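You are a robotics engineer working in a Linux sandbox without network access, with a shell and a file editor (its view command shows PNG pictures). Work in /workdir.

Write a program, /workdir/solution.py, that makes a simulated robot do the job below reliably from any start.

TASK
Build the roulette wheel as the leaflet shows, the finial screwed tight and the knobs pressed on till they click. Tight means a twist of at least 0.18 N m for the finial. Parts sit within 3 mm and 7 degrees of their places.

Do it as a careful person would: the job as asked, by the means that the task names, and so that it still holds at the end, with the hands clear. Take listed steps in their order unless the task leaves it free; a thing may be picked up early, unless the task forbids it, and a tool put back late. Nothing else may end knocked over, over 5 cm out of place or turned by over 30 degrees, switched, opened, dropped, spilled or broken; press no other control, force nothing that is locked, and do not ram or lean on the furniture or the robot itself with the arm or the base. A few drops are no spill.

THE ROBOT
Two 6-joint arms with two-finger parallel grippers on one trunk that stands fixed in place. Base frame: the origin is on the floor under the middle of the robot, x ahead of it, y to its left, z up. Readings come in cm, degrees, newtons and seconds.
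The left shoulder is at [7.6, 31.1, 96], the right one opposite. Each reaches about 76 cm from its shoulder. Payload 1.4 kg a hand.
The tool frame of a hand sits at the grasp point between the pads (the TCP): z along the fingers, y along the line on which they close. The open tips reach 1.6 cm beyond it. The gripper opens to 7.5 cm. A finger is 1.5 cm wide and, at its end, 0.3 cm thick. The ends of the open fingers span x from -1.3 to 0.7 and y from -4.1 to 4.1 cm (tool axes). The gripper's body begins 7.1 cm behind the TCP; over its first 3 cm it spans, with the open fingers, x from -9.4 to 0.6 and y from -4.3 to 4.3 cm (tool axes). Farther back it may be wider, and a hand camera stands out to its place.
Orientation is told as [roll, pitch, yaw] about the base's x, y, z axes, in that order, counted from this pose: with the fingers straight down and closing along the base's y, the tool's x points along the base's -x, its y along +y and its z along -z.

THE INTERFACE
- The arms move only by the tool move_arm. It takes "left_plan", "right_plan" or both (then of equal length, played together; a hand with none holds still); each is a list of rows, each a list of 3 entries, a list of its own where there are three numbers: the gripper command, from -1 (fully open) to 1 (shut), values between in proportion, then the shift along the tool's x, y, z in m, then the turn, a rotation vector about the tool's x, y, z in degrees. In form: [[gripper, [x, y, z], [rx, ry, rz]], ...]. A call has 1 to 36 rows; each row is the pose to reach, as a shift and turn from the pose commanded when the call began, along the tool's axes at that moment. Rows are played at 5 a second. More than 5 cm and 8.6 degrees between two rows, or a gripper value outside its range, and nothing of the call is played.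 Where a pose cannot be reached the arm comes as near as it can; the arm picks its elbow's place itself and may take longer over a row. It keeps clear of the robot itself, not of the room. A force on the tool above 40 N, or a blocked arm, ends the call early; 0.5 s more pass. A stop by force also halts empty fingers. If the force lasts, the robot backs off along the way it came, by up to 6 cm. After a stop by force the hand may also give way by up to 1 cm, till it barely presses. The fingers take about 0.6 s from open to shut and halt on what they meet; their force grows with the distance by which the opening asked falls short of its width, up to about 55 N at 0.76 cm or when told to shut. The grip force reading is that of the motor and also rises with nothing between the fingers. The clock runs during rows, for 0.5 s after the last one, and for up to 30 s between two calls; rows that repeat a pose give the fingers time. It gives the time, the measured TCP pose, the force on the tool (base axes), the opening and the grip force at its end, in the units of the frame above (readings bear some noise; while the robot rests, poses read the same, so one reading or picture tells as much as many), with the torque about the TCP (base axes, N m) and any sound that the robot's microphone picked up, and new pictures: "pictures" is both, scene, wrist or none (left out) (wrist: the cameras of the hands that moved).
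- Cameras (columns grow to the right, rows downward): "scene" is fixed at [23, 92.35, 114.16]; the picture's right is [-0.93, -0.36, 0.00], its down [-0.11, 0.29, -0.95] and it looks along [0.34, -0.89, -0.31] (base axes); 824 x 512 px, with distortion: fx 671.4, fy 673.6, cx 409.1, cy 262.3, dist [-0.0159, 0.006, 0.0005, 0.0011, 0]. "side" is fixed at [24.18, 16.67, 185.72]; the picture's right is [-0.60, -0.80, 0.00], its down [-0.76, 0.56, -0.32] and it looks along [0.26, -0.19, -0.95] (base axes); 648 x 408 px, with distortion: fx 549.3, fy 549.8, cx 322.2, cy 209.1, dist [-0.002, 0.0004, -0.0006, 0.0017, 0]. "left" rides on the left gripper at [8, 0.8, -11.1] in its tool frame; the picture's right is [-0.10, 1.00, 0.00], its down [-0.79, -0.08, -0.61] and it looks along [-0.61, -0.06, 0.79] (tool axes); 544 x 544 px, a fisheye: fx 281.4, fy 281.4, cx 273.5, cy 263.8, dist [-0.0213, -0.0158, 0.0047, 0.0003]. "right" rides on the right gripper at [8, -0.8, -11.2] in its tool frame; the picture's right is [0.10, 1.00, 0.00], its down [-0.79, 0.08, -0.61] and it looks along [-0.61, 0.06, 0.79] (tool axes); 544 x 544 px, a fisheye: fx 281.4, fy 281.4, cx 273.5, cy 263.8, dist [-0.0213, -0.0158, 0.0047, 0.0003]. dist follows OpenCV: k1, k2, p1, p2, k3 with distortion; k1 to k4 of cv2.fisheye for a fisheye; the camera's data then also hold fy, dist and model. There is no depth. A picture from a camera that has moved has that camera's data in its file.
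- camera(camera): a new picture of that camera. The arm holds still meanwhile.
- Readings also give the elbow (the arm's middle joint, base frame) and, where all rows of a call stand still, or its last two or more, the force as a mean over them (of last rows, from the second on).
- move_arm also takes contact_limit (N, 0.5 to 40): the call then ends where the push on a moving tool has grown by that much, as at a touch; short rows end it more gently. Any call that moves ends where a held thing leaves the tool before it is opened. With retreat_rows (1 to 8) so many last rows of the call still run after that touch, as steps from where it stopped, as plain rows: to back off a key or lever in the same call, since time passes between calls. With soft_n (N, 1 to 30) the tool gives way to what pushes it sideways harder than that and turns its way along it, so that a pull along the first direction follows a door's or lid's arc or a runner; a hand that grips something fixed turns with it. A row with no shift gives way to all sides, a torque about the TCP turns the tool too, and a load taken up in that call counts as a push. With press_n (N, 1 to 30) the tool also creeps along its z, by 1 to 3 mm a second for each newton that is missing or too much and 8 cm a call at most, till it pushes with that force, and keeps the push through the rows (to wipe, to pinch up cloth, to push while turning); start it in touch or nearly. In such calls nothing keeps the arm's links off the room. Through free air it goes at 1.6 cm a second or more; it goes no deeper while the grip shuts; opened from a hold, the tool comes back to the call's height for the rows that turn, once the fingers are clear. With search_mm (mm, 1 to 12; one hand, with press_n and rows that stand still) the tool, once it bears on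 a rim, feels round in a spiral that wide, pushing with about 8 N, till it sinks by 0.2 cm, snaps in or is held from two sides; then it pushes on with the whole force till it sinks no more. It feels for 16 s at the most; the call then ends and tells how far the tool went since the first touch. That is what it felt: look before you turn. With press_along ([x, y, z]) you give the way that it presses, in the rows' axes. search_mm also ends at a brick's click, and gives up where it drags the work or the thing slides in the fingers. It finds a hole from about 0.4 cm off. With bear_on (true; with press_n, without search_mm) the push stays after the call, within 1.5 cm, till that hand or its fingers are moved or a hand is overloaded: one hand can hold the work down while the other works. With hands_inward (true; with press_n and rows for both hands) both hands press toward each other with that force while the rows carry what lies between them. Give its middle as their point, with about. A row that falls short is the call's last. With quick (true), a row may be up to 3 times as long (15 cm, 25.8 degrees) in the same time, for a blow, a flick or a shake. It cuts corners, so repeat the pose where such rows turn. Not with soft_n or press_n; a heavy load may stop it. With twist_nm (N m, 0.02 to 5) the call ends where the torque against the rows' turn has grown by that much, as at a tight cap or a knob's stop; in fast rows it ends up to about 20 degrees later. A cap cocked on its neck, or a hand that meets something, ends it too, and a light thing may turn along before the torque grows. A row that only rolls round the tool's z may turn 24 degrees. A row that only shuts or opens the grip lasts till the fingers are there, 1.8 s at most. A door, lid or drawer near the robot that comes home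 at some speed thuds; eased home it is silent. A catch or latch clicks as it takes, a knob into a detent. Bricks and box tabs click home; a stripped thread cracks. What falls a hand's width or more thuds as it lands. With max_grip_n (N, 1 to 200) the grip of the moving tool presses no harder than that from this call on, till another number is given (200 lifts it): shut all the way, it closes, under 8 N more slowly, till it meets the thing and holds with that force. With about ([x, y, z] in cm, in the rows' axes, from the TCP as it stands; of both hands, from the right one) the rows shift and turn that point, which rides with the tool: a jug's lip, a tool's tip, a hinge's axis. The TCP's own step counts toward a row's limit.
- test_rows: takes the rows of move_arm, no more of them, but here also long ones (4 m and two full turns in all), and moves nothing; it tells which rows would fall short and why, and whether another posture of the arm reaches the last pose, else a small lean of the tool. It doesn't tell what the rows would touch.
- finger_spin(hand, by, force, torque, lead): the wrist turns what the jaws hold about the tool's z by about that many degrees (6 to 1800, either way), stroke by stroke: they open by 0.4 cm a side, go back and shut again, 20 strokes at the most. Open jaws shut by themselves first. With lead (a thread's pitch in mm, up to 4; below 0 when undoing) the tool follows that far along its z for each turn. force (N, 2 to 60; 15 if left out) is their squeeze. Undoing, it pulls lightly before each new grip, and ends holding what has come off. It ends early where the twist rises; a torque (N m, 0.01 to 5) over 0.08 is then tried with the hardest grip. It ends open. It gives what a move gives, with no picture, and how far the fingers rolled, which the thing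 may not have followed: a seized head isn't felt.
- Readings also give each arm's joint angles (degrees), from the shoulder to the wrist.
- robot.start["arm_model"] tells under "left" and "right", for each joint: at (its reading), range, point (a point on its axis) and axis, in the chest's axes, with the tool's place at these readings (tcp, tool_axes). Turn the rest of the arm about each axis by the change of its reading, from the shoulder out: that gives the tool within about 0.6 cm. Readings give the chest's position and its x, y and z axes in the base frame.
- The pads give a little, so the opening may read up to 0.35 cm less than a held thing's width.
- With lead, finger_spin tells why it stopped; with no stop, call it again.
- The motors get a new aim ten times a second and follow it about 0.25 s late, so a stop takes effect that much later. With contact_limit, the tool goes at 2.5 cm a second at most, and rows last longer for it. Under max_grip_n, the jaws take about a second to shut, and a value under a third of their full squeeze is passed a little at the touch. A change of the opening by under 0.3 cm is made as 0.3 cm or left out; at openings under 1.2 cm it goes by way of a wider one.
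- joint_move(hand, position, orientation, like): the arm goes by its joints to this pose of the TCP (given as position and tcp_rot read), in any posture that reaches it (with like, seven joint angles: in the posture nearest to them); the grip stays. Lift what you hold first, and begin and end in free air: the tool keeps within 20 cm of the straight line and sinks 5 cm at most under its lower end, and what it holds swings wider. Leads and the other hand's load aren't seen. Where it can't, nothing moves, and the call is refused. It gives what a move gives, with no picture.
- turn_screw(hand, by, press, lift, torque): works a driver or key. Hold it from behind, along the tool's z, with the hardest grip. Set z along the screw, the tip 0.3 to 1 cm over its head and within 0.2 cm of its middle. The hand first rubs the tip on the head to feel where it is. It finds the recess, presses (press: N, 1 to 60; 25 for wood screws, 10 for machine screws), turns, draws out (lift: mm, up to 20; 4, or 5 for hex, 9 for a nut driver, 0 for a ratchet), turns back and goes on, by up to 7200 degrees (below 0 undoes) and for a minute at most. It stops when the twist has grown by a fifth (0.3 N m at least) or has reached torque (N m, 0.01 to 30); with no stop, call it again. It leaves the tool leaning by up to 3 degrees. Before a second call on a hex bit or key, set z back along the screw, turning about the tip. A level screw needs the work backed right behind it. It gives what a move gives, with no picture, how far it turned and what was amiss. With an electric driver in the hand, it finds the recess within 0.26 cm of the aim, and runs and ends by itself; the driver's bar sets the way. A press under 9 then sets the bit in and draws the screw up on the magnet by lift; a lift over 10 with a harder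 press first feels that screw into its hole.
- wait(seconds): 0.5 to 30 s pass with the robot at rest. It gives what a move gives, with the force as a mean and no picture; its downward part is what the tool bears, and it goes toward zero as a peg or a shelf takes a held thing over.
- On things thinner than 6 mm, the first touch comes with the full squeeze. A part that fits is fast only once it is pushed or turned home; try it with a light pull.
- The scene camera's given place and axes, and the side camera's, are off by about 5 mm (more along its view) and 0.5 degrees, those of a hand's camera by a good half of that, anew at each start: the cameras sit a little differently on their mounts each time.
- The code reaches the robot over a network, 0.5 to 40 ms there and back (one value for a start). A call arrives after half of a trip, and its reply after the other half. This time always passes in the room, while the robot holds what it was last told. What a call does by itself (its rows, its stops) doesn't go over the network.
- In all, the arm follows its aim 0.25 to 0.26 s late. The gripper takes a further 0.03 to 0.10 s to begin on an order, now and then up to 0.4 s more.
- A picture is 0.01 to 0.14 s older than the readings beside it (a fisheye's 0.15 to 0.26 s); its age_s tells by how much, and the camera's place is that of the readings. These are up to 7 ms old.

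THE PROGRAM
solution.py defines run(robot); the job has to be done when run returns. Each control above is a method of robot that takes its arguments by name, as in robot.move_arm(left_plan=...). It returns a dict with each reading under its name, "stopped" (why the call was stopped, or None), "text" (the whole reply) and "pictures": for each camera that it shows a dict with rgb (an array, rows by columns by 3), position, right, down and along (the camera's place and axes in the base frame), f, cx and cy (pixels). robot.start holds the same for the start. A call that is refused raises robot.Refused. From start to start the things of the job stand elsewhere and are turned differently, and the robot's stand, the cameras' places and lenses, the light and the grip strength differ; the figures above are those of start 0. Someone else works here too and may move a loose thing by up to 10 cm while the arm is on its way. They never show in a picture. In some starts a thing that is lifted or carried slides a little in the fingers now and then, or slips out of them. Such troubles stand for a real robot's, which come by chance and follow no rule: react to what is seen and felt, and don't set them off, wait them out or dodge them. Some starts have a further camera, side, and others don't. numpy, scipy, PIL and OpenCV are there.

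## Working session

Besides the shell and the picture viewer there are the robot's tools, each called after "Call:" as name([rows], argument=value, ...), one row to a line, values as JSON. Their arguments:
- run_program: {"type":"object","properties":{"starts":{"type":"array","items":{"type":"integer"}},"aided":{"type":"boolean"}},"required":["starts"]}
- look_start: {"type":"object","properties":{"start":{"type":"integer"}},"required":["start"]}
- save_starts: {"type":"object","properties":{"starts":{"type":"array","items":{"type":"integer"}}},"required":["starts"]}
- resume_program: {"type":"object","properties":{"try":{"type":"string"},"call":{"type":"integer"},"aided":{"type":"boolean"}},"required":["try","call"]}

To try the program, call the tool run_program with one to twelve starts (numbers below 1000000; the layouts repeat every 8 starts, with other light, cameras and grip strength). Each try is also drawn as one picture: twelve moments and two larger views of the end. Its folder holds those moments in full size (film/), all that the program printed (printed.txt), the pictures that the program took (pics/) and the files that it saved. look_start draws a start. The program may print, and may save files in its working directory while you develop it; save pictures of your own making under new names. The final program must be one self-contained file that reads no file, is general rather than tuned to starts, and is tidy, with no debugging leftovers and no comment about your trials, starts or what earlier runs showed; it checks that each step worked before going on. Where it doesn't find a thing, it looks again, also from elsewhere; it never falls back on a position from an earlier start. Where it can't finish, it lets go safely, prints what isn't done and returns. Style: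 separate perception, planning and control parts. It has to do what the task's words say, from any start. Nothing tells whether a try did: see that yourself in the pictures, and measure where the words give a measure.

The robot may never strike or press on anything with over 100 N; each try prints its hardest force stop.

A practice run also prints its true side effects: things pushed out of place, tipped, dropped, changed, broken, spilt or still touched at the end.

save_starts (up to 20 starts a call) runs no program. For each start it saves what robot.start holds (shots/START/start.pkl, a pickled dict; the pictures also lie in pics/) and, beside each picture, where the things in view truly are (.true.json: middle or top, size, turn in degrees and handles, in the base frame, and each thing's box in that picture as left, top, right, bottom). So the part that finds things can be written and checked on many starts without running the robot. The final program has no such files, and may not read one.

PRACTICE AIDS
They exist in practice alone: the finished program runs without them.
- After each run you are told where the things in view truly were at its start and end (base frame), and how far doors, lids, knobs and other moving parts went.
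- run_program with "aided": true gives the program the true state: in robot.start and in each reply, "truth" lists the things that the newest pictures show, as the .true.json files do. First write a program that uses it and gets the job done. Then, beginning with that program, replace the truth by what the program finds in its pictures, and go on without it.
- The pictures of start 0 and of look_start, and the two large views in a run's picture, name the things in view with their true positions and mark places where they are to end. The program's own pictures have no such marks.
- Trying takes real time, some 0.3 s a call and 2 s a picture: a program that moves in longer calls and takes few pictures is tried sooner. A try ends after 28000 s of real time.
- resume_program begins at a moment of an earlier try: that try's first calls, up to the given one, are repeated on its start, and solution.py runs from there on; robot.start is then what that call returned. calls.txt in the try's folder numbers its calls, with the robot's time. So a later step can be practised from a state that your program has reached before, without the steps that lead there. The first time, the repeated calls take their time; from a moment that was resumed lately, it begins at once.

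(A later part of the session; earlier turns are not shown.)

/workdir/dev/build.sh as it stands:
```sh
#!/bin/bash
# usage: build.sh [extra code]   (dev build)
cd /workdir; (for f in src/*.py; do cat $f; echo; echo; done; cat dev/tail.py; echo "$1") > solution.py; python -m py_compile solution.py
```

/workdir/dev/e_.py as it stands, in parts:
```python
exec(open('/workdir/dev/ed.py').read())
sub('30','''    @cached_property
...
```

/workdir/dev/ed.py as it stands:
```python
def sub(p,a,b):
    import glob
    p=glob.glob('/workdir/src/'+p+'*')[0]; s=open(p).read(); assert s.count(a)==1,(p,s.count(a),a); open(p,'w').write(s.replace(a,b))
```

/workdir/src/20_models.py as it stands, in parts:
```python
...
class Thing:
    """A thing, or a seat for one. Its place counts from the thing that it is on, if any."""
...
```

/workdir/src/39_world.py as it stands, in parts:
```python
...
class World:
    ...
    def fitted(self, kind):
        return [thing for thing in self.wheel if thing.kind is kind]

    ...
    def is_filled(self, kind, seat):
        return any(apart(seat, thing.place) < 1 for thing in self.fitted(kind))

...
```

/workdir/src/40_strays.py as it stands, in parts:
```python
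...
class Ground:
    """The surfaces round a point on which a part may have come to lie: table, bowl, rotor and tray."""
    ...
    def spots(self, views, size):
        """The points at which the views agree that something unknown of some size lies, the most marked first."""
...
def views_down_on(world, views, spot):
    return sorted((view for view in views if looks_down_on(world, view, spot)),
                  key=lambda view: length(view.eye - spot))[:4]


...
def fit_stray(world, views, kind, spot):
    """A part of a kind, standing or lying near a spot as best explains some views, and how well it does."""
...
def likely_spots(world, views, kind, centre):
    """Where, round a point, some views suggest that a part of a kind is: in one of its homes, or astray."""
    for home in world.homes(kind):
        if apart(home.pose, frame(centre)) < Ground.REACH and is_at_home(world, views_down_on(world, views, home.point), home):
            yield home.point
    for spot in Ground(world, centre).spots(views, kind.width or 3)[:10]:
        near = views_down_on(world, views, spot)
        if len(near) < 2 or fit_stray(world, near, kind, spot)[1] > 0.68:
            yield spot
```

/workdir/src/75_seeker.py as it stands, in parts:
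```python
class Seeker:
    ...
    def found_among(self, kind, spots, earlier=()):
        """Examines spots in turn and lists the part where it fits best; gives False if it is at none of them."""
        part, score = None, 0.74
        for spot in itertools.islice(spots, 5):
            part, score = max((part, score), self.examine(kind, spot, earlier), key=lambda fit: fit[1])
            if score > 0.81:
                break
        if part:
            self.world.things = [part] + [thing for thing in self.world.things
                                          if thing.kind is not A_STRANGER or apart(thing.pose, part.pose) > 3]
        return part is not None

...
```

Call:
run_program(starts=[208,209,210,212,224,225,226,227])

```text
start 208: the program ran to its end; ended at 1388 s after 595 calls; force stops 0; side effects: none; picture: runs/056_start208/film.png
truly, at the start (base frame, cm): roulette bowl middle [59.9, 4.3, 76.8], turned -91.0 degrees; ball bearing middle [49.1, 28.5, 74.5], turned -85.0 degrees; roulette rotor middle [67.3, -22.5, 79.0], turned -92.0 degrees; turret middle [42.5, 28.5, 75.7], turned -119.0 degrees; handle cross middle [65.0, 27.5, 74.7], turned -45.0 degrees; ball deflector middle [48.8, -19.2, 76.0], turned -89.0 degrees; ball deflector middle [48.9, -23.8, 76.0], turned -89.0 degrees; ball deflector middle [48.9, -28.4, 76.0], turned -89.0 degrees; ball deflector middle [49.0, -33.0, 76.0], turned -89.0 degrees; ball deflector middle [53.8, -19.2, 76.0], turned -89.0 degrees; ball deflector middle [53.9, -23.8, 76.0], turned -89.0 degrees; ball deflector middle [53.9, -28.4, 76.0], turned -89.0 degrees; ball deflector middle [54.0, -33.0, 76.0], turned -89.0 degrees; finial middle [46.6, 34.2, 75.7], turned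 -92.0 degrees; handle knob middle [55.1, 36.3, 74.9], turned -79.0 degrees; handle knob middle [56.8, 44.1, 74.9], turned -95.0 degrees
truly, at the end (base frame, cm): roulette bowl middle [51.7, -1.3, 76.8], turned 21.0 degrees; ball bearing middle [49.1, 28.5, 74.5], turned -85.0 degrees; roulette rotor middle [67.3, -22.5, 79.0], turned -92.0 degrees; turret middle [42.5, 28.5, 75.7], turned -119.0 degrees; handle cross middle [65.0, 27.5, 74.7], turned -45.0 degrees; ball deflector middle [62.1, 2.7, 78.0], turned -70.0 degrees; ball deflector middle [41.6, 3.2, 78.0], turned 156.0 degrees; ball deflector middle [41.3, -5.3, 78.0], turned 111.0 degrees; ball deflector middle [61.9, -5.9, 78.0], turned 156.0 degrees; ball deflector middle [55.7, -11.7, 78.0], turned 20.0 degrees; ball deflector middle [47.7, 9.1, 78.0], turned -160.0 degrees; ball deflector middle [47.2, -11.5, 78.0], turned -114.0 degrees; ball deflector middle [56.3, 8.8, 78.0], turned 66.0 degrees; finial middle [46.6, 34.2, 75.7], turned -92.0 degrees; handle knob middle [55.1, 36.3, 74.9], turned -79.0 degrees; handle knob middle [56.8, 44.1, 74.9], turned -95.0 degrees
Stopped, as the practice is over. Not done: bearing, rotor, turret, cross, finial, knob, knob, knob, knob, tightening the finial.

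start 209: the program ran to its end; ended at 1174 s after 493 calls; force stops 0; side effects: none; picture: runs/056_start209/film.png
truly, at the start (base frame, cm): roulette bowl middle [47.4, 4.2, 76.8], turned -45.0 degrees; ball bearing middle [17.7, 12.0, 74.5], turned -66.0 degrees; roulette rotor middle [71.6, -11.0, 79.0], turned -41.0 degrees; turret middle [27.6, 14.7, 75.7], turned -43.0 degrees; handle cross middle [33.5, 22.9, 74.7], turned -23.0 degrees; ball deflector middle [53.6, -22.8, 76.0], turned -48.0 degrees; ball deflector middle [56.7, -26.2, 76.0], turned -48.0 degrees; ball deflector middle [59.8, -29.6, 76.0], turned -48.0 degrees; ball deflector middle [62.8, -33.0, 76.0], turned -48.0 degrees; ball deflector middle [57.3, -19.4, 76.0], turned -48.0 degrees; ball deflector middle [60.4, -22.9, 76.0], turned -48.0 degrees; ball deflector middle [63.5, -26.3, 76.0], turned -48.0 degrees; ball deflector middle [66.6, -29.7, 76.0], turned -48.0 degrees; finial middle [23.7, 7.0, 75.7], turned -18.0 degrees; handle knob middle [17.4, 20.2, 74.9], turned -43.0 degrees; handle knob middle [20.9, 18.1, 74.9], turned -16.0 degrees
truly, at the end (base frame, cm): roulette bowl middle [44.6, 1.8, 76.8], turned -93.0 degrees; ball bearing middle [17.7, 12.0, 74.5], turned -66.0 degrees; roulette rotor middle [71.6, -11.0, 79.0], turned -41.0 degrees; turret middle [27.6, 14.7, 75.7], turned -43.0 degrees; handle cross middle [33.5, 22.9, 74.7], turned -23.0 degrees; ball deflector middle [52.1, -6.5, 78.0], turned -48.0 degrees; ball deflector middle [33.4, 2.4, 78.0], turned -93.0 degrees; ball deflector middle [44.0, -9.4, 78.0], turned -3.0 degrees; ball deflector middle [52.8, 9.3, 78.0], turned 42.0 degrees; ball deflector middle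 [36.3, -5.7, 78.0], turned 42.0 degrees; ball deflector middle [37.1, 10.1, 78.0], turned -50.0 degrees; ball deflector middle [45.1, 12.9, 78.0], turned -3.0 degrees; ball deflector middle [55.7, 1.2, 78.0], turned 87.0 degrees; finial middle [23.7, 7.0, 75.7], turned -18.0 degrees; handle knob middle [17.4, 20.2, 74.9], turned -43.0 degrees; handle knob middle [20.9, 18.1, 74.9], turned -16.0 degrees
Stopped, as the practice is over. Not done: bearing, rotor, turret, cross, finial, knob, knob, knob, knob, tightening the finial.

start 210: the program ran to its end; ended at 1007 s after 464 calls; force stops 0; side effects: none; picture: runs/056_start210/film.png
truly, at the start (base frame, cm): roulette bowl middle [34.1, -30.6, 76.8], turned -91.0 degrees; ball bearing middle [17.6, -7.5, 74.5], turned -86.0 degrees; roulette rotor middle [42.3, -59.8, 79.0], turned -89.0 degrees; turret middle [28.1, -7.8, 75.7], turned -94.0 degrees; handle cross middle [43.6, -6.9, 74.7], turned -18.0 degrees; ball deflector middle [22.8, -51.2, 76.0], turned -100.0 degrees; ball deflector middle [22.0, -55.7, 76.0], turned -100.0 degrees; ball deflector middle [21.2, -60.3, 76.0], turned -100.0 degrees; ball deflector middle [20.4, -64.8, 76.0], turned -100.0 degrees; ball deflector middle [27.7, -52.1, 76.0], turned -100.0 degrees; ball deflector middle [26.9, -56.6, 76.0], turned -100.0 degrees; ball deflector middle [26.1, -61.2, 76.0], turned -100.0 degrees; ball deflector middle [25.3, -65.7, 76.0], turned -100.0 degrees; finial middle [18.2, 0.9, 75.7], turned -86.0 degrees; handle knob middle [26.8, -12.2, 74.9], turned -75.0 degrees; handle knob middle [40.9, 8.2, 74.9], turned -94.0 degrees
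truly, at the end (base frame, cm): roulette bowl middle [34.1, -30.6, 76.8], turned -91.0 degrees; ball bearing middle [17.6, -7.5, 74.5], turned -86.0 degrees; roulette rotor middle [42.3, -59.8, 79.0], turned -89.0 degrees; turret middle [28.1, -7.8, 75.7], turned -94.0 degrees; handle cross middle [43.6, -6.9, 74.7], turned -18.0 degrees; ball deflector middle [26.4, -22.6, 78.0], turned -46.0 degrees; ball deflector middle [33.9, -41.7, 78.0], turned -1.0 degrees; ball deflector middle [45.3, -30.8, 78.0], turned -91.0 degrees; ball deflector middle [23.0, -30.4, 78.0], turned 89.0 degrees; ball deflector middle [41.8, -38.7, 78.0], turned -46.0 degrees; ball deflector middle [42.2, -22.9, 78.0], turned 43.0 degrees; ball deflector middle [26.1, -38.4, 78.0], turned -137.0 degrees; ball deflector middle [34.4, -19.5, 78.0], turned -1.0 degrees; finial middle [18.2, 0.9, 75.7], turned -86.0 degrees; handle knob middle [26.8, -12.2, 74.9], turned -75.0 degrees; handle knob middle [40.9, 8.2, 74.9], turned -94.0 degrees
Stopped, as the practice is over. Not done: bearing, rotor, turret, cross, finial, knob, knob, knob, knob, tightening the finial.

start 212: the program ran to its end; ended at 1123 s after 485 calls; force stops 0; side effects: none; picture: runs/056_start212/film.png
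truly, at the start (base frame, cm): roulette bowl middle [45.7, 2.4, 76.8], turned -46.0 degrees; ball bearing middle [22.5, 9.0, 74.5], turned -54.0 degrees; roulette rotor middle [72.7, -15.3, 79.0], turned -39.0 degrees; turret middle [26.4, 15.0, 75.7], turned -63.0 degrees; handle cross middle [33.6, 23.0, 74.7], turned 0.0 degrees; ball deflector middle [50.3, -26.1, 76.0], turned -41.0 degrees; ball deflector middle [53.8, -29.1, 76.0], turned -41.0 degrees; ball deflector middle [57.3, -32.1, 76.0], turned -41.0 degrees; ball deflector middle [60.7, -35.1, 76.0], turned -41.0 degrees; ball deflector middle [53.6, -22.3, 76.0], turned -41.0 degrees; ball deflector middle [57.0, -25.3, 76.0], turned -41.0 degrees; ball deflector middle [60.5, -28.3, 76.0], turned -41.0 degrees; ball deflector middle [64.0, -31.3, 76.0], turned -41.0 degrees; finial middle [18.4, 5.9, 75.7], turned -54.0 degrees; handle knob middle [18.1, 15.0, 74.9], turned -52.0 degrees; handle knob middle [24.1, 35.5, 74.9], turned -17.0 degrees
truly, at the end (base frame, cm): roulette bowl middle [42.3, -1.1, 76.8], turned -94.0 degrees; ball bearing middle [22.5, 9.0, 74.5], turned -54.0 degrees; roulette rotor middle [72.7, -15.3, 79.0], turned -39.0 degrees; turret middle [26.4, 15.0, 75.7], turned -63.0 degrees; handle cross middle [33.6, 23.0, 74.7], turned 0.0 degrees; ball deflector middle [33.8, -8.4, 78.0], turned 41.0 degrees; ball deflector middle [31.1, -0.3, 78.0], turned 86.0 degrees; ball deflector middle [41.4, -12.2, 78.0], turned -4.0 degrees; ball deflector middle [50.7, 6.2, 78.0], turned 41.0 degrees; ball deflector middle [35.0, 7.4, 78.0], turned -49.0 degrees; ball deflector middle [43.1, 10.0, 78.0], turned -4.0 degrees; ball deflector middle [53.4, -1.9, 78.0], turned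 86.0 degrees; ball deflector middle [49.5, -9.5, 78.0], turned -49.0 degrees; finial middle [18.4, 5.9, 75.7], turned -54.0 degrees; handle knob middle [18.1, 15.0, 74.9], turned -52.0 degrees; handle knob middle [24.1, 35.5, 74.9], turned -17.0 degrees
Stopped, as the practice is over. Not done: bearing, rotor, turret, cross, finial, knob, knob, knob, knob, tightening the finial.

start 224: the program ran to its end; ended at 204 s after 86 calls; force stops 0; side effects: none; picture: runs/056_start224/film.png
truly, at the start (base frame, cm): roulette bowl middle [59.9, 4.3, 76.8], turned -91.0 degrees; ball bearing middle [49.1, 28.5, 74.5], turned -85.0 degrees; roulette rotor middle [67.3, -22.5, 79.0], turned -92.0 degrees; turret middle [42.5, 28.5, 75.7], turned -119.0 degrees; handle cross middle [65.0, 27.5, 74.7], turned -45.0 degrees; ball deflector middle [48.8, -19.2, 76.0], turned -89.0 degrees; ball deflector middle [48.9, -23.8, 76.0], turned -89.0 degrees; ball deflector middle [48.9, -28.4, 76.0], turned -89.0 degrees; ball deflector middle [49.0, -33.0, 76.0], turned -89.0 degrees; ball deflector middle [53.8, -19.2, 76.0], turned -89.0 degrees; ball deflector middle [53.9, -23.8, 76.0], turned -89.0 degrees; ball deflector middle [53.9, -28.4, 76.0], turned -89.0 degrees; ball deflector middle [54.0, -33.0, 76.0], turned -89.0 degrees; finial middle [46.6, 34.2, 75.7], turned -92.0 degrees; handle knob middle [55.1, 36.3, 74.9], turned -79.0 degrees; handle knob middle [56.8, 44.1, 74.9], turned -95.0 degrees
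truly, at the end (base frame, cm): roulette bowl middle [59.9, 4.3, 76.8], turned -91.0 degrees; ball bearing middle [49.1, 28.5, 74.5], turned -85.0 degrees; roulette rotor middle [67.3, -22.5, 79.0], turned -92.0 degrees; turret middle [39.6, 32.2, 75.3], turned -134.0 degrees; handle cross middle [65.0, 27.5, 74.7], turned -45.0 degrees; ball deflector middle [48.8, -19.2, 76.0], turned -89.0 degrees; ball deflector middle [48.9, -23.8, 76.0], turned -89.0 degrees; ball deflector middle [48.9, -28.4, 76.0], turned -89.0 degrees; ball deflector middle [49.0, -33.0, 76.0], turned -89.0 degrees; ball deflector middle [53.8, -19.2, 76.0], turned -89.0 degrees; ball deflector middle [53.9, -23.8, 76.0], turned -89.0 degrees; ball deflector middle [53.9, -28.4, 76.0], turned -89.0 degrees; ball deflector middle [54.0, -33.0, 76.0], turned -89.0 degrees; finial middle [46.6, 34.2, 75.7], turned -92.0 degrees; handle knob middle [55.1, 36.3, 74.9], turned -79.0 degrees; handle knob middle [56.8, 44.1, 74.9], turned -95.0 degrees
   if self.found_among(kind, [home.point for home in world.homes(kind) if apart(home.pose, frame(point)) < 2]):
                                                      ~~~~~~~~~~~^^^^^^
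  File "solution.py", line 1310, in homes
    return self.open_seats(kind) + (self.empty_holes() if kind is A_DEFLECTOR else [])
           ~~~~~~~~~~~~~~~^^^^^^
  File "solution.py", line 1302, in open_seats
    return [Thing(kind, seat, self.fitted(kind.base)[0]) for seat in kind.seats if not self.is_filled(kind, seat)]
                              ~~~~~~~~~~~~~~~~~~~~~~^^^
IndexError: list index out of range

start 225: the program ran to its end; ended at 206 s after 85 calls; force stops 0; side effects: none; picture: runs/056_start225/film.png
truly, at the start (base frame, cm): roulette bowl middle [47.4, 4.2, 76.8], turned -45.0 degrees; ball bearing middle [17.7, 12.0, 74.5], turned -66.0 degrees; roulette rotor middle [71.6, -11.0, 79.0], turned -41.0 degrees; turret middle [27.6, 14.7, 75.7], turned -43.0 degrees; handle cross middle [33.5, 22.9, 74.7], turned -23.0 degrees; ball deflector middle [53.6, -22.8, 76.0], turned -48.0 degrees; ball deflector middle [56.7, -26.2, 76.0], turned -48.0 degrees; ball deflector middle [59.8, -29.6, 76.0], turned -48.0 degrees; ball deflector middle [62.8, -33.0, 76.0], turned -48.0 degrees; ball deflector middle [57.3, -19.4, 76.0], turned -48.0 degrees; ball deflector middle [60.4, -22.9, 76.0], turned -48.0 degrees; ball deflector middle [63.5, -26.3, 76.0], turned -48.0 degrees; ball deflector middle [66.6, -29.7, 76.0], turned -48.0 degrees; finial middle [23.7, 7.0, 75.7], turned -18.0 degrees; handle knob middle [17.4, 20.2, 74.9], turned -43.0 degrees; handle knob middle [20.9, 18.1, 74.9], turned -16.0 degrees
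truly, at the end (base frame, cm): roulette bowl middle [47.4, 4.2, 76.8], turned -45.0 degrees; ball bearing middle [17.7, 12.0, 74.5], turned -66.0 degrees; roulette rotor middle [71.6, -11.0, 79.0], turned -41.0 degrees; turret middle [29.7, 19.4, 75.3], turned -28.0 degrees; handle cross middle [33.5, 22.9, 74.7], turned -23.0 degrees; ball deflector middle [53.6, -22.8, 76.0], turned -48.0 degrees; ball deflector middle [56.7, -26.2, 76.0], turned -48.0 degrees; ball deflector middle [59.8, -29.6, 76.0], turned -48.0 degrees; ball deflector middle [62.8, -33.0, 76.0], turned -48.0 degrees; ball deflector middle [57.3, -19.4, 76.0], turned -48.0 degrees; ball deflector middle [60.4, -22.9, 76.0], turned -48.0 degrees; ball deflector middle [63.5, -26.3, 76.0], turned -48.0 degrees; ball deflector middle [66.6, -29.7, 76.0], turned -48.0 degrees; finial middle [23.7, 7.0, 75.7], turned -18.0 degrees; handle knob middle [17.4, 20.2, 74.9], turned -43.0 degrees; handle knob middle [20.9, 18.1, 74.9], turned -16.0 degrees
   if self.found_among(kind, [home.point for home in world.homes(kind) if apart(home.pose, frame(point)) < 2]):
                                                      ~~~~~~~~~~~^^^^^^
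  File "solution.py", line 1310, in homes
    return self.open_seats(kind) + (self.empty_holes() if kind is A_DEFLECTOR else [])
           ~~~~~~~~~~~~~~~^^^^^^
  File "solution.py", line 1302, in open_seats
    return [Thing(kind, seat, self.fitted(kind.base)[0]) for seat in kind.seats if not self.is_filled(kind, seat)]
                              ~~~~~~~~~~~~~~~~~~~~~~^^^
IndexError: list index out of range

start 226: the program ran to its end; ended at 208 s after 86 calls; force stops 0; side effects: none; picture: runs/056_start226/film.png
truly, at the start (base frame, cm): roulette bowl middle [34.1, -30.6, 76.8], turned -91.0 degrees; ball bearing middle [17.6, -7.5, 74.5], turned -86.0 degrees; roulette rotor middle [42.3, -59.8, 79.0], turned -89.0 degrees; turret middle [28.1, -7.8, 75.7], turned -94.0 degrees; handle cross middle [43.6, -6.9, 74.7], turned -18.0 degrees; ball deflector middle [22.8, -51.2, 76.0], turned -100.0 degrees; ball deflector middle [22.0, -55.7, 76.0], turned -100.0 degrees; ball deflector middle [21.2, -60.3, 76.0], turned -100.0 degrees; ball deflector middle [20.4, -64.8, 76.0], turned -100.0 degrees; ball deflector middle [27.7, -52.1, 76.0], turned -100.0 degrees; ball deflector middle [26.9, -56.6, 76.0], turned -100.0 degrees; ball deflector middle [26.1, -61.2, 76.0], turned -100.0 degrees; ball deflector middle [25.3, -65.7, 76.0], turned -100.0 degrees; finial middle [18.2, 0.9, 75.7], turned -86.0 degrees; handle knob middle [26.8, -12.2, 74.9], turned -75.0 degrees; handle knob middle [40.9, 8.2, 74.9], turned -94.0 degrees
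truly, at the end (base frame, cm): roulette bowl middle [34.1, -30.6, 76.8], turned -91.0 degrees; ball bearing middle [17.6, -7.5, 74.5], turned -86.0 degrees; roulette rotor middle [42.3, -59.8, 79.0], turned -89.0 degrees; turret middle [23.9, -9.1, 75.3], turned -58.0 degrees; handle cross middle [43.6, -6.9, 74.7], turned -18.0 degrees; ball deflector middle [22.8, -51.2, 76.0], turned -100.0 degrees; ball deflector middle [22.0, -55.7, 76.0], turned -100.0 degrees; ball deflector middle [21.2, -60.3, 76.0], turned -100.0 degrees; ball deflector middle [20.4, -64.8, 76.0], turned -100.0 degrees; ball deflector middle [27.7, -52.1, 76.0], turned -100.0 degrees; ball deflector middle [26.9, -56.6, 76.0], turned -100.0 degrees; ball deflector middle [26.1, -61.2, 76.0], turned -100.0 degrees; ball deflector middle [25.3, -65.7, 76.0], turned -100.0 degrees; finial middle [18.2, 0.9, 75.7], turned -86.0 degrees; handle knob middle [12.8, -21.6, 74.7], turned -117.0 degrees; handle knob middle [40.9, 8.2, 74.9], turned -94.0 degrees
   if self.found_among(kind, [home.point for home in world.homes(kind) if apart(home.pose, frame(point)) < 2]):
                                                      ~~~~~~~~~~~^^^^^^
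  File "solution.py", line 1310, in homes
    return self.open_seats(kind) + (self.empty_holes() if kind is A_DEFLECTOR else [])
           ~~~~~~~~~~~~~~~^^^^^^
  File "solution.py", line 1302, in open_seats
    return [Thing(kind, seat, self.fitted(kind.base)[0]) for seat in kind.seats if not self.is_filled(kind, seat)]
                              ~~~~~~~~~~~~~~~~~~~~~~^^^
IndexError: list index out of range

start 227: the program ran to its end; ended at 209 s after 86 calls; force stops 0; side effects: none; picture: runs/056_start227/film.png
truly, at the start (base frame, cm): roulette bowl middle [32.9, -30.8, 76.8], turned -89.0 degrees; ball bearing middle [22.3, -5.6, 74.5], turned -118.0 degrees; roulette rotor middle [42.8, -61.1, 79.0], turned -94.0 degrees; turret middle [29.3, -6.4, 75.7], turned -73.0 degrees; handle cross middle [42.5, -4.9, 74.7], turned -10.0 degrees; ball deflector middle [20.3, -52.5, 76.0], turned -84.0 degrees; ball deflector middle [20.7, -57.1, 76.0], turned -84.0 degrees; ball deflector middle [21.2, -61.7, 76.0], turned -84.0 degrees; ball deflector middle [21.6, -66.3, 76.0], turned -84.0 degrees; ball deflector middle [25.3, -52.0, 76.0], turned -84.0 degrees; ball deflector middle [25.7, -56.6, 76.0], turned -84.0 degrees; ball deflector middle [26.2, -61.2, 76.0], turned -84.0 degrees; ball deflector middle [26.6, -65.8, 76.0], turned -84.0 degrees; finial middle [21.7, 2.2, 75.7], turned -79.0 degrees; handle knob middle [33.5, -3.7, 74.9], turned -86.0 degrees; handle knob middle [40.5, 9.4, 74.9], turned -102.0 degrees
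truly, at the end (base frame, cm): roulette bowl middle [32.9, -30.8, 76.8], turned -89.0 degrees; ball bearing middle [22.3, -5.6, 74.5], turned -118.0 degrees; roulette rotor middle [42.8, -61.1, 79.0], turned -94.0 degrees; turret middle [31.3, -9.0, 75.7], turned -76.0 degrees; handle cross middle [42.5, -4.9, 74.7], turned -10.0 degrees; ball deflector middle [20.3, -52.5, 76.0], turned -84.0 degrees; ball deflector middle [20.7, -57.1, 76.0], turned -84.0 degrees; ball deflector middle [21.2, -61.7, 76.0], turned -84.0 degrees; ball deflector middle [21.6, -66.3, 76.0], turned -84.0 degrees; ball deflector middle [25.3, -52.0, 76.0], turned -84.0 degrees; ball deflector middle [25.7, -56.6, 76.0], turned -84.0 degrees; ball deflector middle [26.2, -61.2, 76.0], turned -84.0 degrees; ball deflector middle [26.6, -65.8, 76.0], turned -84.0 degrees; finial middle [21.7, 2.2, 75.7], turned -79.0 degrees; handle knob middle [33.5, -3.7, 74.9], turned -86.0 degrees; handle knob middle [40.5, 9.4, 74.9], turned -102.0 degrees
   if self.found_among(kind, [home.point for home in world.homes(kind) if apart(home.pose, frame(point)) < 2]):
                                                      ~~~~~~~~~~~^^^^^^
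  File "solution.py", line 1310, in homes
    return self.open_seats(kind) + (self.empty_holes() if kind is A_DEFLECTOR else [])
           ~~~~~~~~~~~~~~~^^^^^^
  File "solution.py", line 1302, in open_seats
    return [Thing(kind, seat, self.fitted(kind.base)[0]) for seat in kind.seats if not self.is_filled(kind, seat)]
                              ~~~~~~~~~~~~~~~~~~~~~~^^^
IndexError: list index out of range
```

```bash
cd /workdir; python - <<'EOF'
exec(open('/workdir/dev/ed.py').read())
sub('39','''        return [Thing(kind, seat, self.fitted(kind.base)[0]) for seat in kind.seats if not self.is_filled(kind, seat)]''','''        return [Thing(kind, seat, base) for base in self.fitted(kind.base)
                for seat in kind.seats if not self.is_filled(kind, seat)]''')
EOF
for s in 208 209 210 212; do echo "== $s"; grep "TROUBLE\|DROP\|stray\|home \|PLAN.*\(lean -[23]\|lean [45]\)\|set down\|SLID\|STOP" runs/056_start$s/notes.txt | sed 's/ \[0\.[0-9 .]*\]$//' | cut -c1-140; done
```

```text
== 208
[107 280s] DROP deflector 0.10 [ 52.8  -20.13  78.79]
[109 281s] TROUBLE the deflector was dropped on purpose travel:3173 <go:2386 <seat:2673 <put:2647 <attempt:2987
[120 295s] home deflector 0.92 [-0.24 -0.16  0.05 -0.53 -0.23  0.78]
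[120 296s] PLAN deflector right 4.6 lean 40 yaws -270 88 [ 53.16 -19.95] [48.64  3.41 77.2 ]
[132 309s] DROP deflector 0.17 [ 52.48 -20.19  80.03]
[134 310s] TROUBLE the deflector was dropped on purpose travel:3173 <go:2386 <seat:2673 <put:2647 <attempt:2987
[157 333s] home deflector 0.53
[157 334s] home deflector 0.89 [-0.17  0.15  0.53  0.01 -0.84  1.64]
[157 334s] home deflector 0.40
[166 360s] stray deflector [ 37.11 -16.31  74.28] 4 0.39 [ 35.97 -16.31  74.52] 68.00
[175 381s] stray deflector [ 69.36 -27.56  75.98] 3 0.72 [ 69.33 -28.86  75.96] 50.57
[175 391s] stray deflector [ 53.11 -18.81  75.65] 4 0.84 [ 52.6  -19.94  75.65] 3.92
[184 408s] home deflector 0.95 [-0.26  0.06  0.65 -0.68 -0.31  1.1 ]
[184 419s] stray deflector [ 53.11 -18.81  75.65] 4 0.84 [ 52.53 -20.07  75.68] 0.69
[222 474s] DROP deflector 0.09 [ 47.61 -24.84  78.23]
[224 475s] TROUBLE the deflector was dropped on purpose travel:3173 <go:2386 <seat:2673 <put:2647 <attempt:2987
[247 503s] home deflector 0.57
[247 503s] home deflector 0.37
[247 503s] home deflector 0.38
[247 510s] stray deflector [ 49.13 -24.87  75.64] 3 0.83 [ 48.02 -24.85  76.05] 88.76
[256 524s] home deflector 0.53
[256 532s] stray deflector [ 49.13 -24.87  75.64] 4 0.81 [ 48.08 -24.8   76.27] 87.65
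[256 534s] stray deflector [ 36.63 -27.87  74.28] 2 0.52 [ 36.63 -28.8   74.7 ] 49.00
[256 536s] stray deflector [36.88 -9.37 74.28] 2 0.60 [37.28 -9.59 74.66] 81.79
[256 538s] stray deflector [ 58.13 -10.87  79.93] 2 0.65 [ 57.54 -11.55  80.  ] 22.45
[265 554s] home deflector 0.77 [-0.36 -0.33 -0.59 -1.44  1.56 -2.72]
[265 557s] stray deflector [66.13 -5.12 78.03] 2 0.59 [67.34 -6.02 78.3 ] 92.82
[265 559s] stray deflector [ 36.63 -20.37  74.28] 2 0.49 [ 37.17 -20.05  75.96] 149.00
[265 562s] stray deflector [49.88 -7.12 79.93] 3 0.65 [51.86 -7.87 79.61] 65.15
[265 567s] stray deflector [ 53.88 -18.37  75.64] 4 0.41 [ 52.69 -18.69  76.24] 90.00
[265 573s] stray deflector [ 46.13 -18.62  75.64] 4 0.39 [ 46.74 -18.79  77.31] 149.00
[274 596s] stray deflector [ 36.38 -32.37  74.28] 4 0.35 [ 36.38 -33.3   74.7 ] 49.00
[285 612s] DROP deflector 0.10 [ 52.66 -24.77  78.14]
[287 613s] TROUBLE the deflector was dropped on purpose travel:3173 <go:2386 <seat:2673 <put:2647 <attempt:2987
[298 627s] home deflector 0.28
[298 630s] stray deflector [ 52.85 -20.08  75.05] 3 0.37 [ 52.85 -20.08  75.05] 0.00
[319 653s] home deflector 0.69 [ 0.11 -0.69 -0.42 -0.47  5.15 -0.43]
[319 653s] home deflector 0.69 [ 0.45  0.16 -0.17 -0.2   3.49  1.79]
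[319 653s] home deflector 0.53
[319 653s] home deflector 0.33
[319 653s] home deflector 0.38
[328 672s] stray deflector [ 36.26 -19.96  74.28] 4 0.42 [ 35.07 -19.64  74.88] 90.00
[337 688s] stray deflector [ 36.26 -14.21  74.28] 4 0.44 [ 35.12 -14.21  74.52] 68.00
[337 692s] stray deflector [ 54.01 -18.21  75.65] 4 0.50 [ 52.86 -18.81  75.77] 38.82
[337 696s] stray deflector [ 58.76 -10.96  79.93] 4 0.67 [ 58.65 -12.88  80.5 ] 64.53
[337 698s] stray deflector [ 70.01 -20.21  75.98] 2 0.77 [ 69.35 -18.72  76.57] 61.45
[346 715s] stray deflector [ 70.01 -20.21  75.98] 4 0.75 [ 70.14 -19.05  76.31] 47.56
[346 719s] stray deflector [ 54.01 -24.71  75.65] 4 0.90 [ 52.66 -24.6   75.11] 25.27
[355 733s] home deflector 0.90 [-0.24 -0.03  0.14 -1.12 24.44 -0.04]
[355 738s] stray deflector [ 54.01 -24.71  75.65] 4 0.86 [ 52.68 -24.74  75.19] 24.14
[392 788s] PLAN deflector right 5.6 lean 45 yaws -88 9 [ 52.9  -33.91] [62.3   0.31 77.28]
[545 1005s] set down deflector [ 0.09 -0.04  0.11] 90.04
[548 1007s] PLAN deflector right 7.1 lean -37 yaws -120 -1 [ 40.71 -50.98] [ 52.33 -29.39  75.12]
== 209
[71 230s] PLAN deflector right 5.0 lean 40 yaws -47 -270 [ 62.35 -32.51] [46.54 15.4  77.65]
[99 277s] PLAN deflector right 4.9 lean 40 yaws -48 1 [ 59.24 -29.32] [57.55  4.86 77.47]
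[110 291s] DROP deflector 0.05 [ 58.48 -29.43  76.95]
[112 292s] TROUBLE the deflector was dropped on purpose travel:3173 <go:2386 <seat:2673 <put:2647 <attempt:2987
[123 304s] home deflector 0.89 [-0.99  0.04  0.73 -1.01  1.37  0.01]
[123 312s] stray deflector [ 59.18 -29.27  75.09] 3 0.84 [ 58.21 -29.22  75.81] 1.13
[134 328s] DROP deflector 0.16 [ 57.95 -26.81  79.21]
[136 330s] TROUBLE the deflector was dropped on purpose travel:3173 <go:2386 <seat:2673 <put:2647 <attempt:2987
[156 351s] home deflector 0.36
[156 351s] home deflector 0.37
[156 366s] stray deflector [ 58.73 -27.48  75.69] 4 0.87 [ 58.19 -27.04  75.79] 3.24
[165 395s] stray deflector [ 58.73 -27.48  75.69] 4 0.87 [ 57.92 -27.    75.89] 1.07
[165 395s] PLAN deflector right 3.9 lean 40 yaws -39 46 [ 57.92 -27.  ] [54.44 -2.97 77.47]
[207 459s] DROP deflector 0.19 [ 52.26 -19.47  79.2 ]
[209 460s] TROUBLE the deflector was dropped on purpose travel:3173 <go:2386 <seat:2673 <put:2647 <attempt:2987
[232 484s] home deflector 0.55
[232 485s] home deflector 0.44 [-0.63  0.29 -0.26 -0.81 -0.62  0.12]
[232 485s] home deflector 0.37
[232 493s] stray deflector [ 49.12 -19.53  74.65] 4 0.86 [ 49.67 -19.02  74.98] 93.55
[241 512s] stray deflector [ 49.12 -19.53  74.65] 4 0.84 [ 49.66 -19.03  75.01] 89.38
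[256 532s] DROP deflector 0.05 [ 55.48 -25.83  77.7 ]
[258 533s] TROUBLE the deflector was dropped on purpose travel:3173 <go:2386 <seat:2673 <put:2647 <attempt:2987
[269 546s] home deflector 0.89 [-0.27 -0.18  0.06 -1.31  2.05  2.05]
[380 706s] PLAN deflector right 5.3 lean 45 yaws -48 87 [ 65.41 -29.46] [54.81  1.48 77.65]
[439 828s] set down deflector [ 0.07 -0.04 -0.48] 90.07
[442 831s] PLAN deflector right 7.1 lean -37 yaws -60 42 [ 41.45 -18.98] [ 56.28 -19.09  75.09]
== 210
[106 290s] DROP deflector 0.08 [ 21.51 -60.22  79.57]
[108 291s] TROUBLE the deflector was dropped on purpose travel:3173 <go:2386 <seat:2673 <put:2647 <attempt:2987
[131 315s] home deflector 0.50
[131 315s] home deflector 0.91 [ 0.93  0.52  0.38 -0.76  1.61 -0.39]
[131 327s] stray deflector [ 21.55 -60.37  76.51] 4 0.87 [ 21.29 -60.36  76.37] 1.35
[140 343s] home deflector 0.92 [ 1.01  0.55  0.55 -0.77  0.9  -0.17]
[140 354s] stray deflector [ 21.55 -60.37  76.51] 4 0.87 [ 21.35 -60.35  76.46] 1.40
[151 373s] DROP deflector 0.17 [ 28.48 -63.5   79.49]
[153 374s] TROUBLE the deflector was dropped on purpose travel:3173 <go:2386 <seat:2673 <put:2647 <attempt:2987
[176 399s] home deflector 0.44
[176 399s] home deflector 0.44
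[176 399s] home deflector 0.56
[176 414s] stray deflector [ 28.42 -63.83  74.29] 4 0.83 [ 28.41 -63.66  74.76] 4.66
[185 438s] stray deflector [ 28.42 -63.83  74.29] 4 0.85 [ 28.42 -63.62  74.76] 4.02
[220 489s] DROP deflector 0.13 [ 21.53 -55.68  80.02]
[222 490s] TROUBLE the deflector was dropped on purpose travel:3173 <go:2386 <seat:2673 <put:2647 <attempt:2987
[245 517s] home deflector 0.56
[245 517s] home deflector 0.63 [-0.23 -0.46 -0.29 -0.86  1.64  0.69]
[245 517s] home deflector 0.48
[245 517s] home deflector 0.44
[245 518s] home deflector 0.53
[245 518s] home deflector 0.87 [-0.18 -0.02 -0.24 -0.94  1.09  1.71]
[254 531s] home deflector 0.90 [-0.08  0.01 -0.2  -0.58  2.07  1.99]
[265 548s] DROP deflector 0.11 [ 21.21 -55.66  79.4 ]
[267 550s] TROUBLE the deflector was dropped on purpose travel:3173 <go:2386 <seat:2673 <put:2647 <attempt:2987
[290 574s] home deflector 0.60
[290 574s] home deflector 0.65 [-0.35 -0.42 -0.38  0.69  5.32 -4.08]
[290 574s] home deflector 0.48
[290 574s] home deflector 0.48
[290 574s] home deflector 0.46
[290 575s] home deflector 0.92 [ -0.16  -0.03  -0.3   -5.15 -16.75  -0.39]
[290 581s] stray deflector [ 20.33 -56.21  76.48] 4 0.88 [ 21.41 -56.12  75.52] 21.28
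[299 596s] home deflector 0.92 [ -0.03  -0.03  -0.18  -5.96 -19.39  -0.84]
[299 602s] stray deflector [ 20.33 -56.21  76.48] 4 0.89 [ 21.43 -56.07  75.74] 23.97
[299 603s] PLAN deflector right 1.8 lean 5 yaws -102 -138 [ 25.29 -61.56] [ 26.42 -38.82  77.35]
== 212
[115 337s] PLAN deflector right 4.0 lean 40 yaws -40 -0 [ 57.89 -31.35] [56.76  3.24 77.14]
[126 352s] DROP deflector 0.07 [ 57.22 -31.19  78.12]
[128 352s] TROUBLE the deflector was dropped on purpose travel:3173 <go:2386 <seat:2673 <put:2647 <attempt:2987
[148 374s] home deflector 0.34
[148 374s] home deflector 0.93 [ 0.1   0.27  0.01  0.45 -0.03  4.42]
[157 388s] home deflector 0.94 [-0.05  0.23  0.14 -1.08  0.77  4.31]
[168 404s] DROP deflector 0.13 [ 53.42 -27.13  78.45]
[170 404s] TROUBLE the deflector was dropped on purpose travel:3173 <go:2386 <seat:2673 <put:2647 <attempt:2987
[193 429s] home deflector 0.54
[193 429s] home deflector 0.36
[193 429s] home deflector 0.94 [-0.62  1.09  0.61 -0.8  -0.4  -0.94]
[193 438s] stray deflector [ 53.74 -26.83  75.53] 4 0.90 [ 53.47 -27.18  75.54] 1.08
[202 451s] home deflector 0.94 [-0.86  1.31  0.7  -0.73  0.84 -0.53]
[202 457s] stray deflector [ 53.74 -26.83  75.53] 4 0.90 [ 53.24 -26.9   75.58] 0.71
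[249 524s] DROP deflector 0.15 [ 57.36 -30.24  78.49]
[251 525s] TROUBLE the deflector was dropped on purpose travel:3173 <go:2386 <seat:2673 <put:2647 <attempt:2987
[271 546s] home deflector 0.35
[271 546s] home deflector 0.93 [-0.09  1.09  0.6  -0.29 -0.59  8.03]
[271 546s] home deflector 0.32
[271 553s] stray deflector [ 57.98 -30.24  75.56] 4 0.88 [ 57.36 -30.26  75.53] 1.97
[280 566s] home deflector 0.94 [-0.25  1.08  0.75 -0.86  0.39  8.31]
[280 573s] stray deflector [ 57.98 -30.24  75.56] 4 0.87 [ 57.32 -30.18  75.7 ] 0.44
[292 589s] DROP deflector 0.13 [ 57.16 -29.26  78.96]
[294 590s] TROUBLE the deflector was dropped on purpose travel:3173 <go:2386 <seat:2673 <put:2647 <attempt:2987
[314 610s] home deflector 0.36
[314 610s] home deflector 0.38
[314 610s] home deflector 0.43 [-0.56  0.25 -0.24 -0.28 -1.13  0.18]
[314 622s] stray deflector [ 57.81 -29.19  75.56] 4 0.88 [ 57.14 -29.09  75.53] 0.19
[323 641s] stray deflector [ 57.81 -29.19  75.56] 4 0.88 [ 57.12 -29.17  75.68] 0.37
```

```bash
cd /workdir; python - <<'EOF'
exec(open('/workdir/dev/ed.py').read())
sub('75','part, score = None, 0.74','part, score = None, 0.77')
sub('75','if score > 0.81:','if score > 0.8:')
sub('40','''    for spot in Ground(world, centre).spots(views, kind.width or 3)[:10]:
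        near = views_down_on(world, views, spot)
        if len(near) < 2 or fit_stray(world, near, kind, spot)[1] > 0.68:
            yield spot
''','''    barely_seen = []
    for spot in Ground(world, centre).spots(views, kind.width)[:10]:
        near = views_down_on(world, views, spot)
        if len(near) < 2:
            barely_seen.append(spot)
        elif fit_stray(world, near, kind, spot)[1] > 0.68:
            yield spot
    yield from barely_seen
''')
EOF
dev/build.sh "$(cat dev/extra4.py)"
```

```text
(no output)
```

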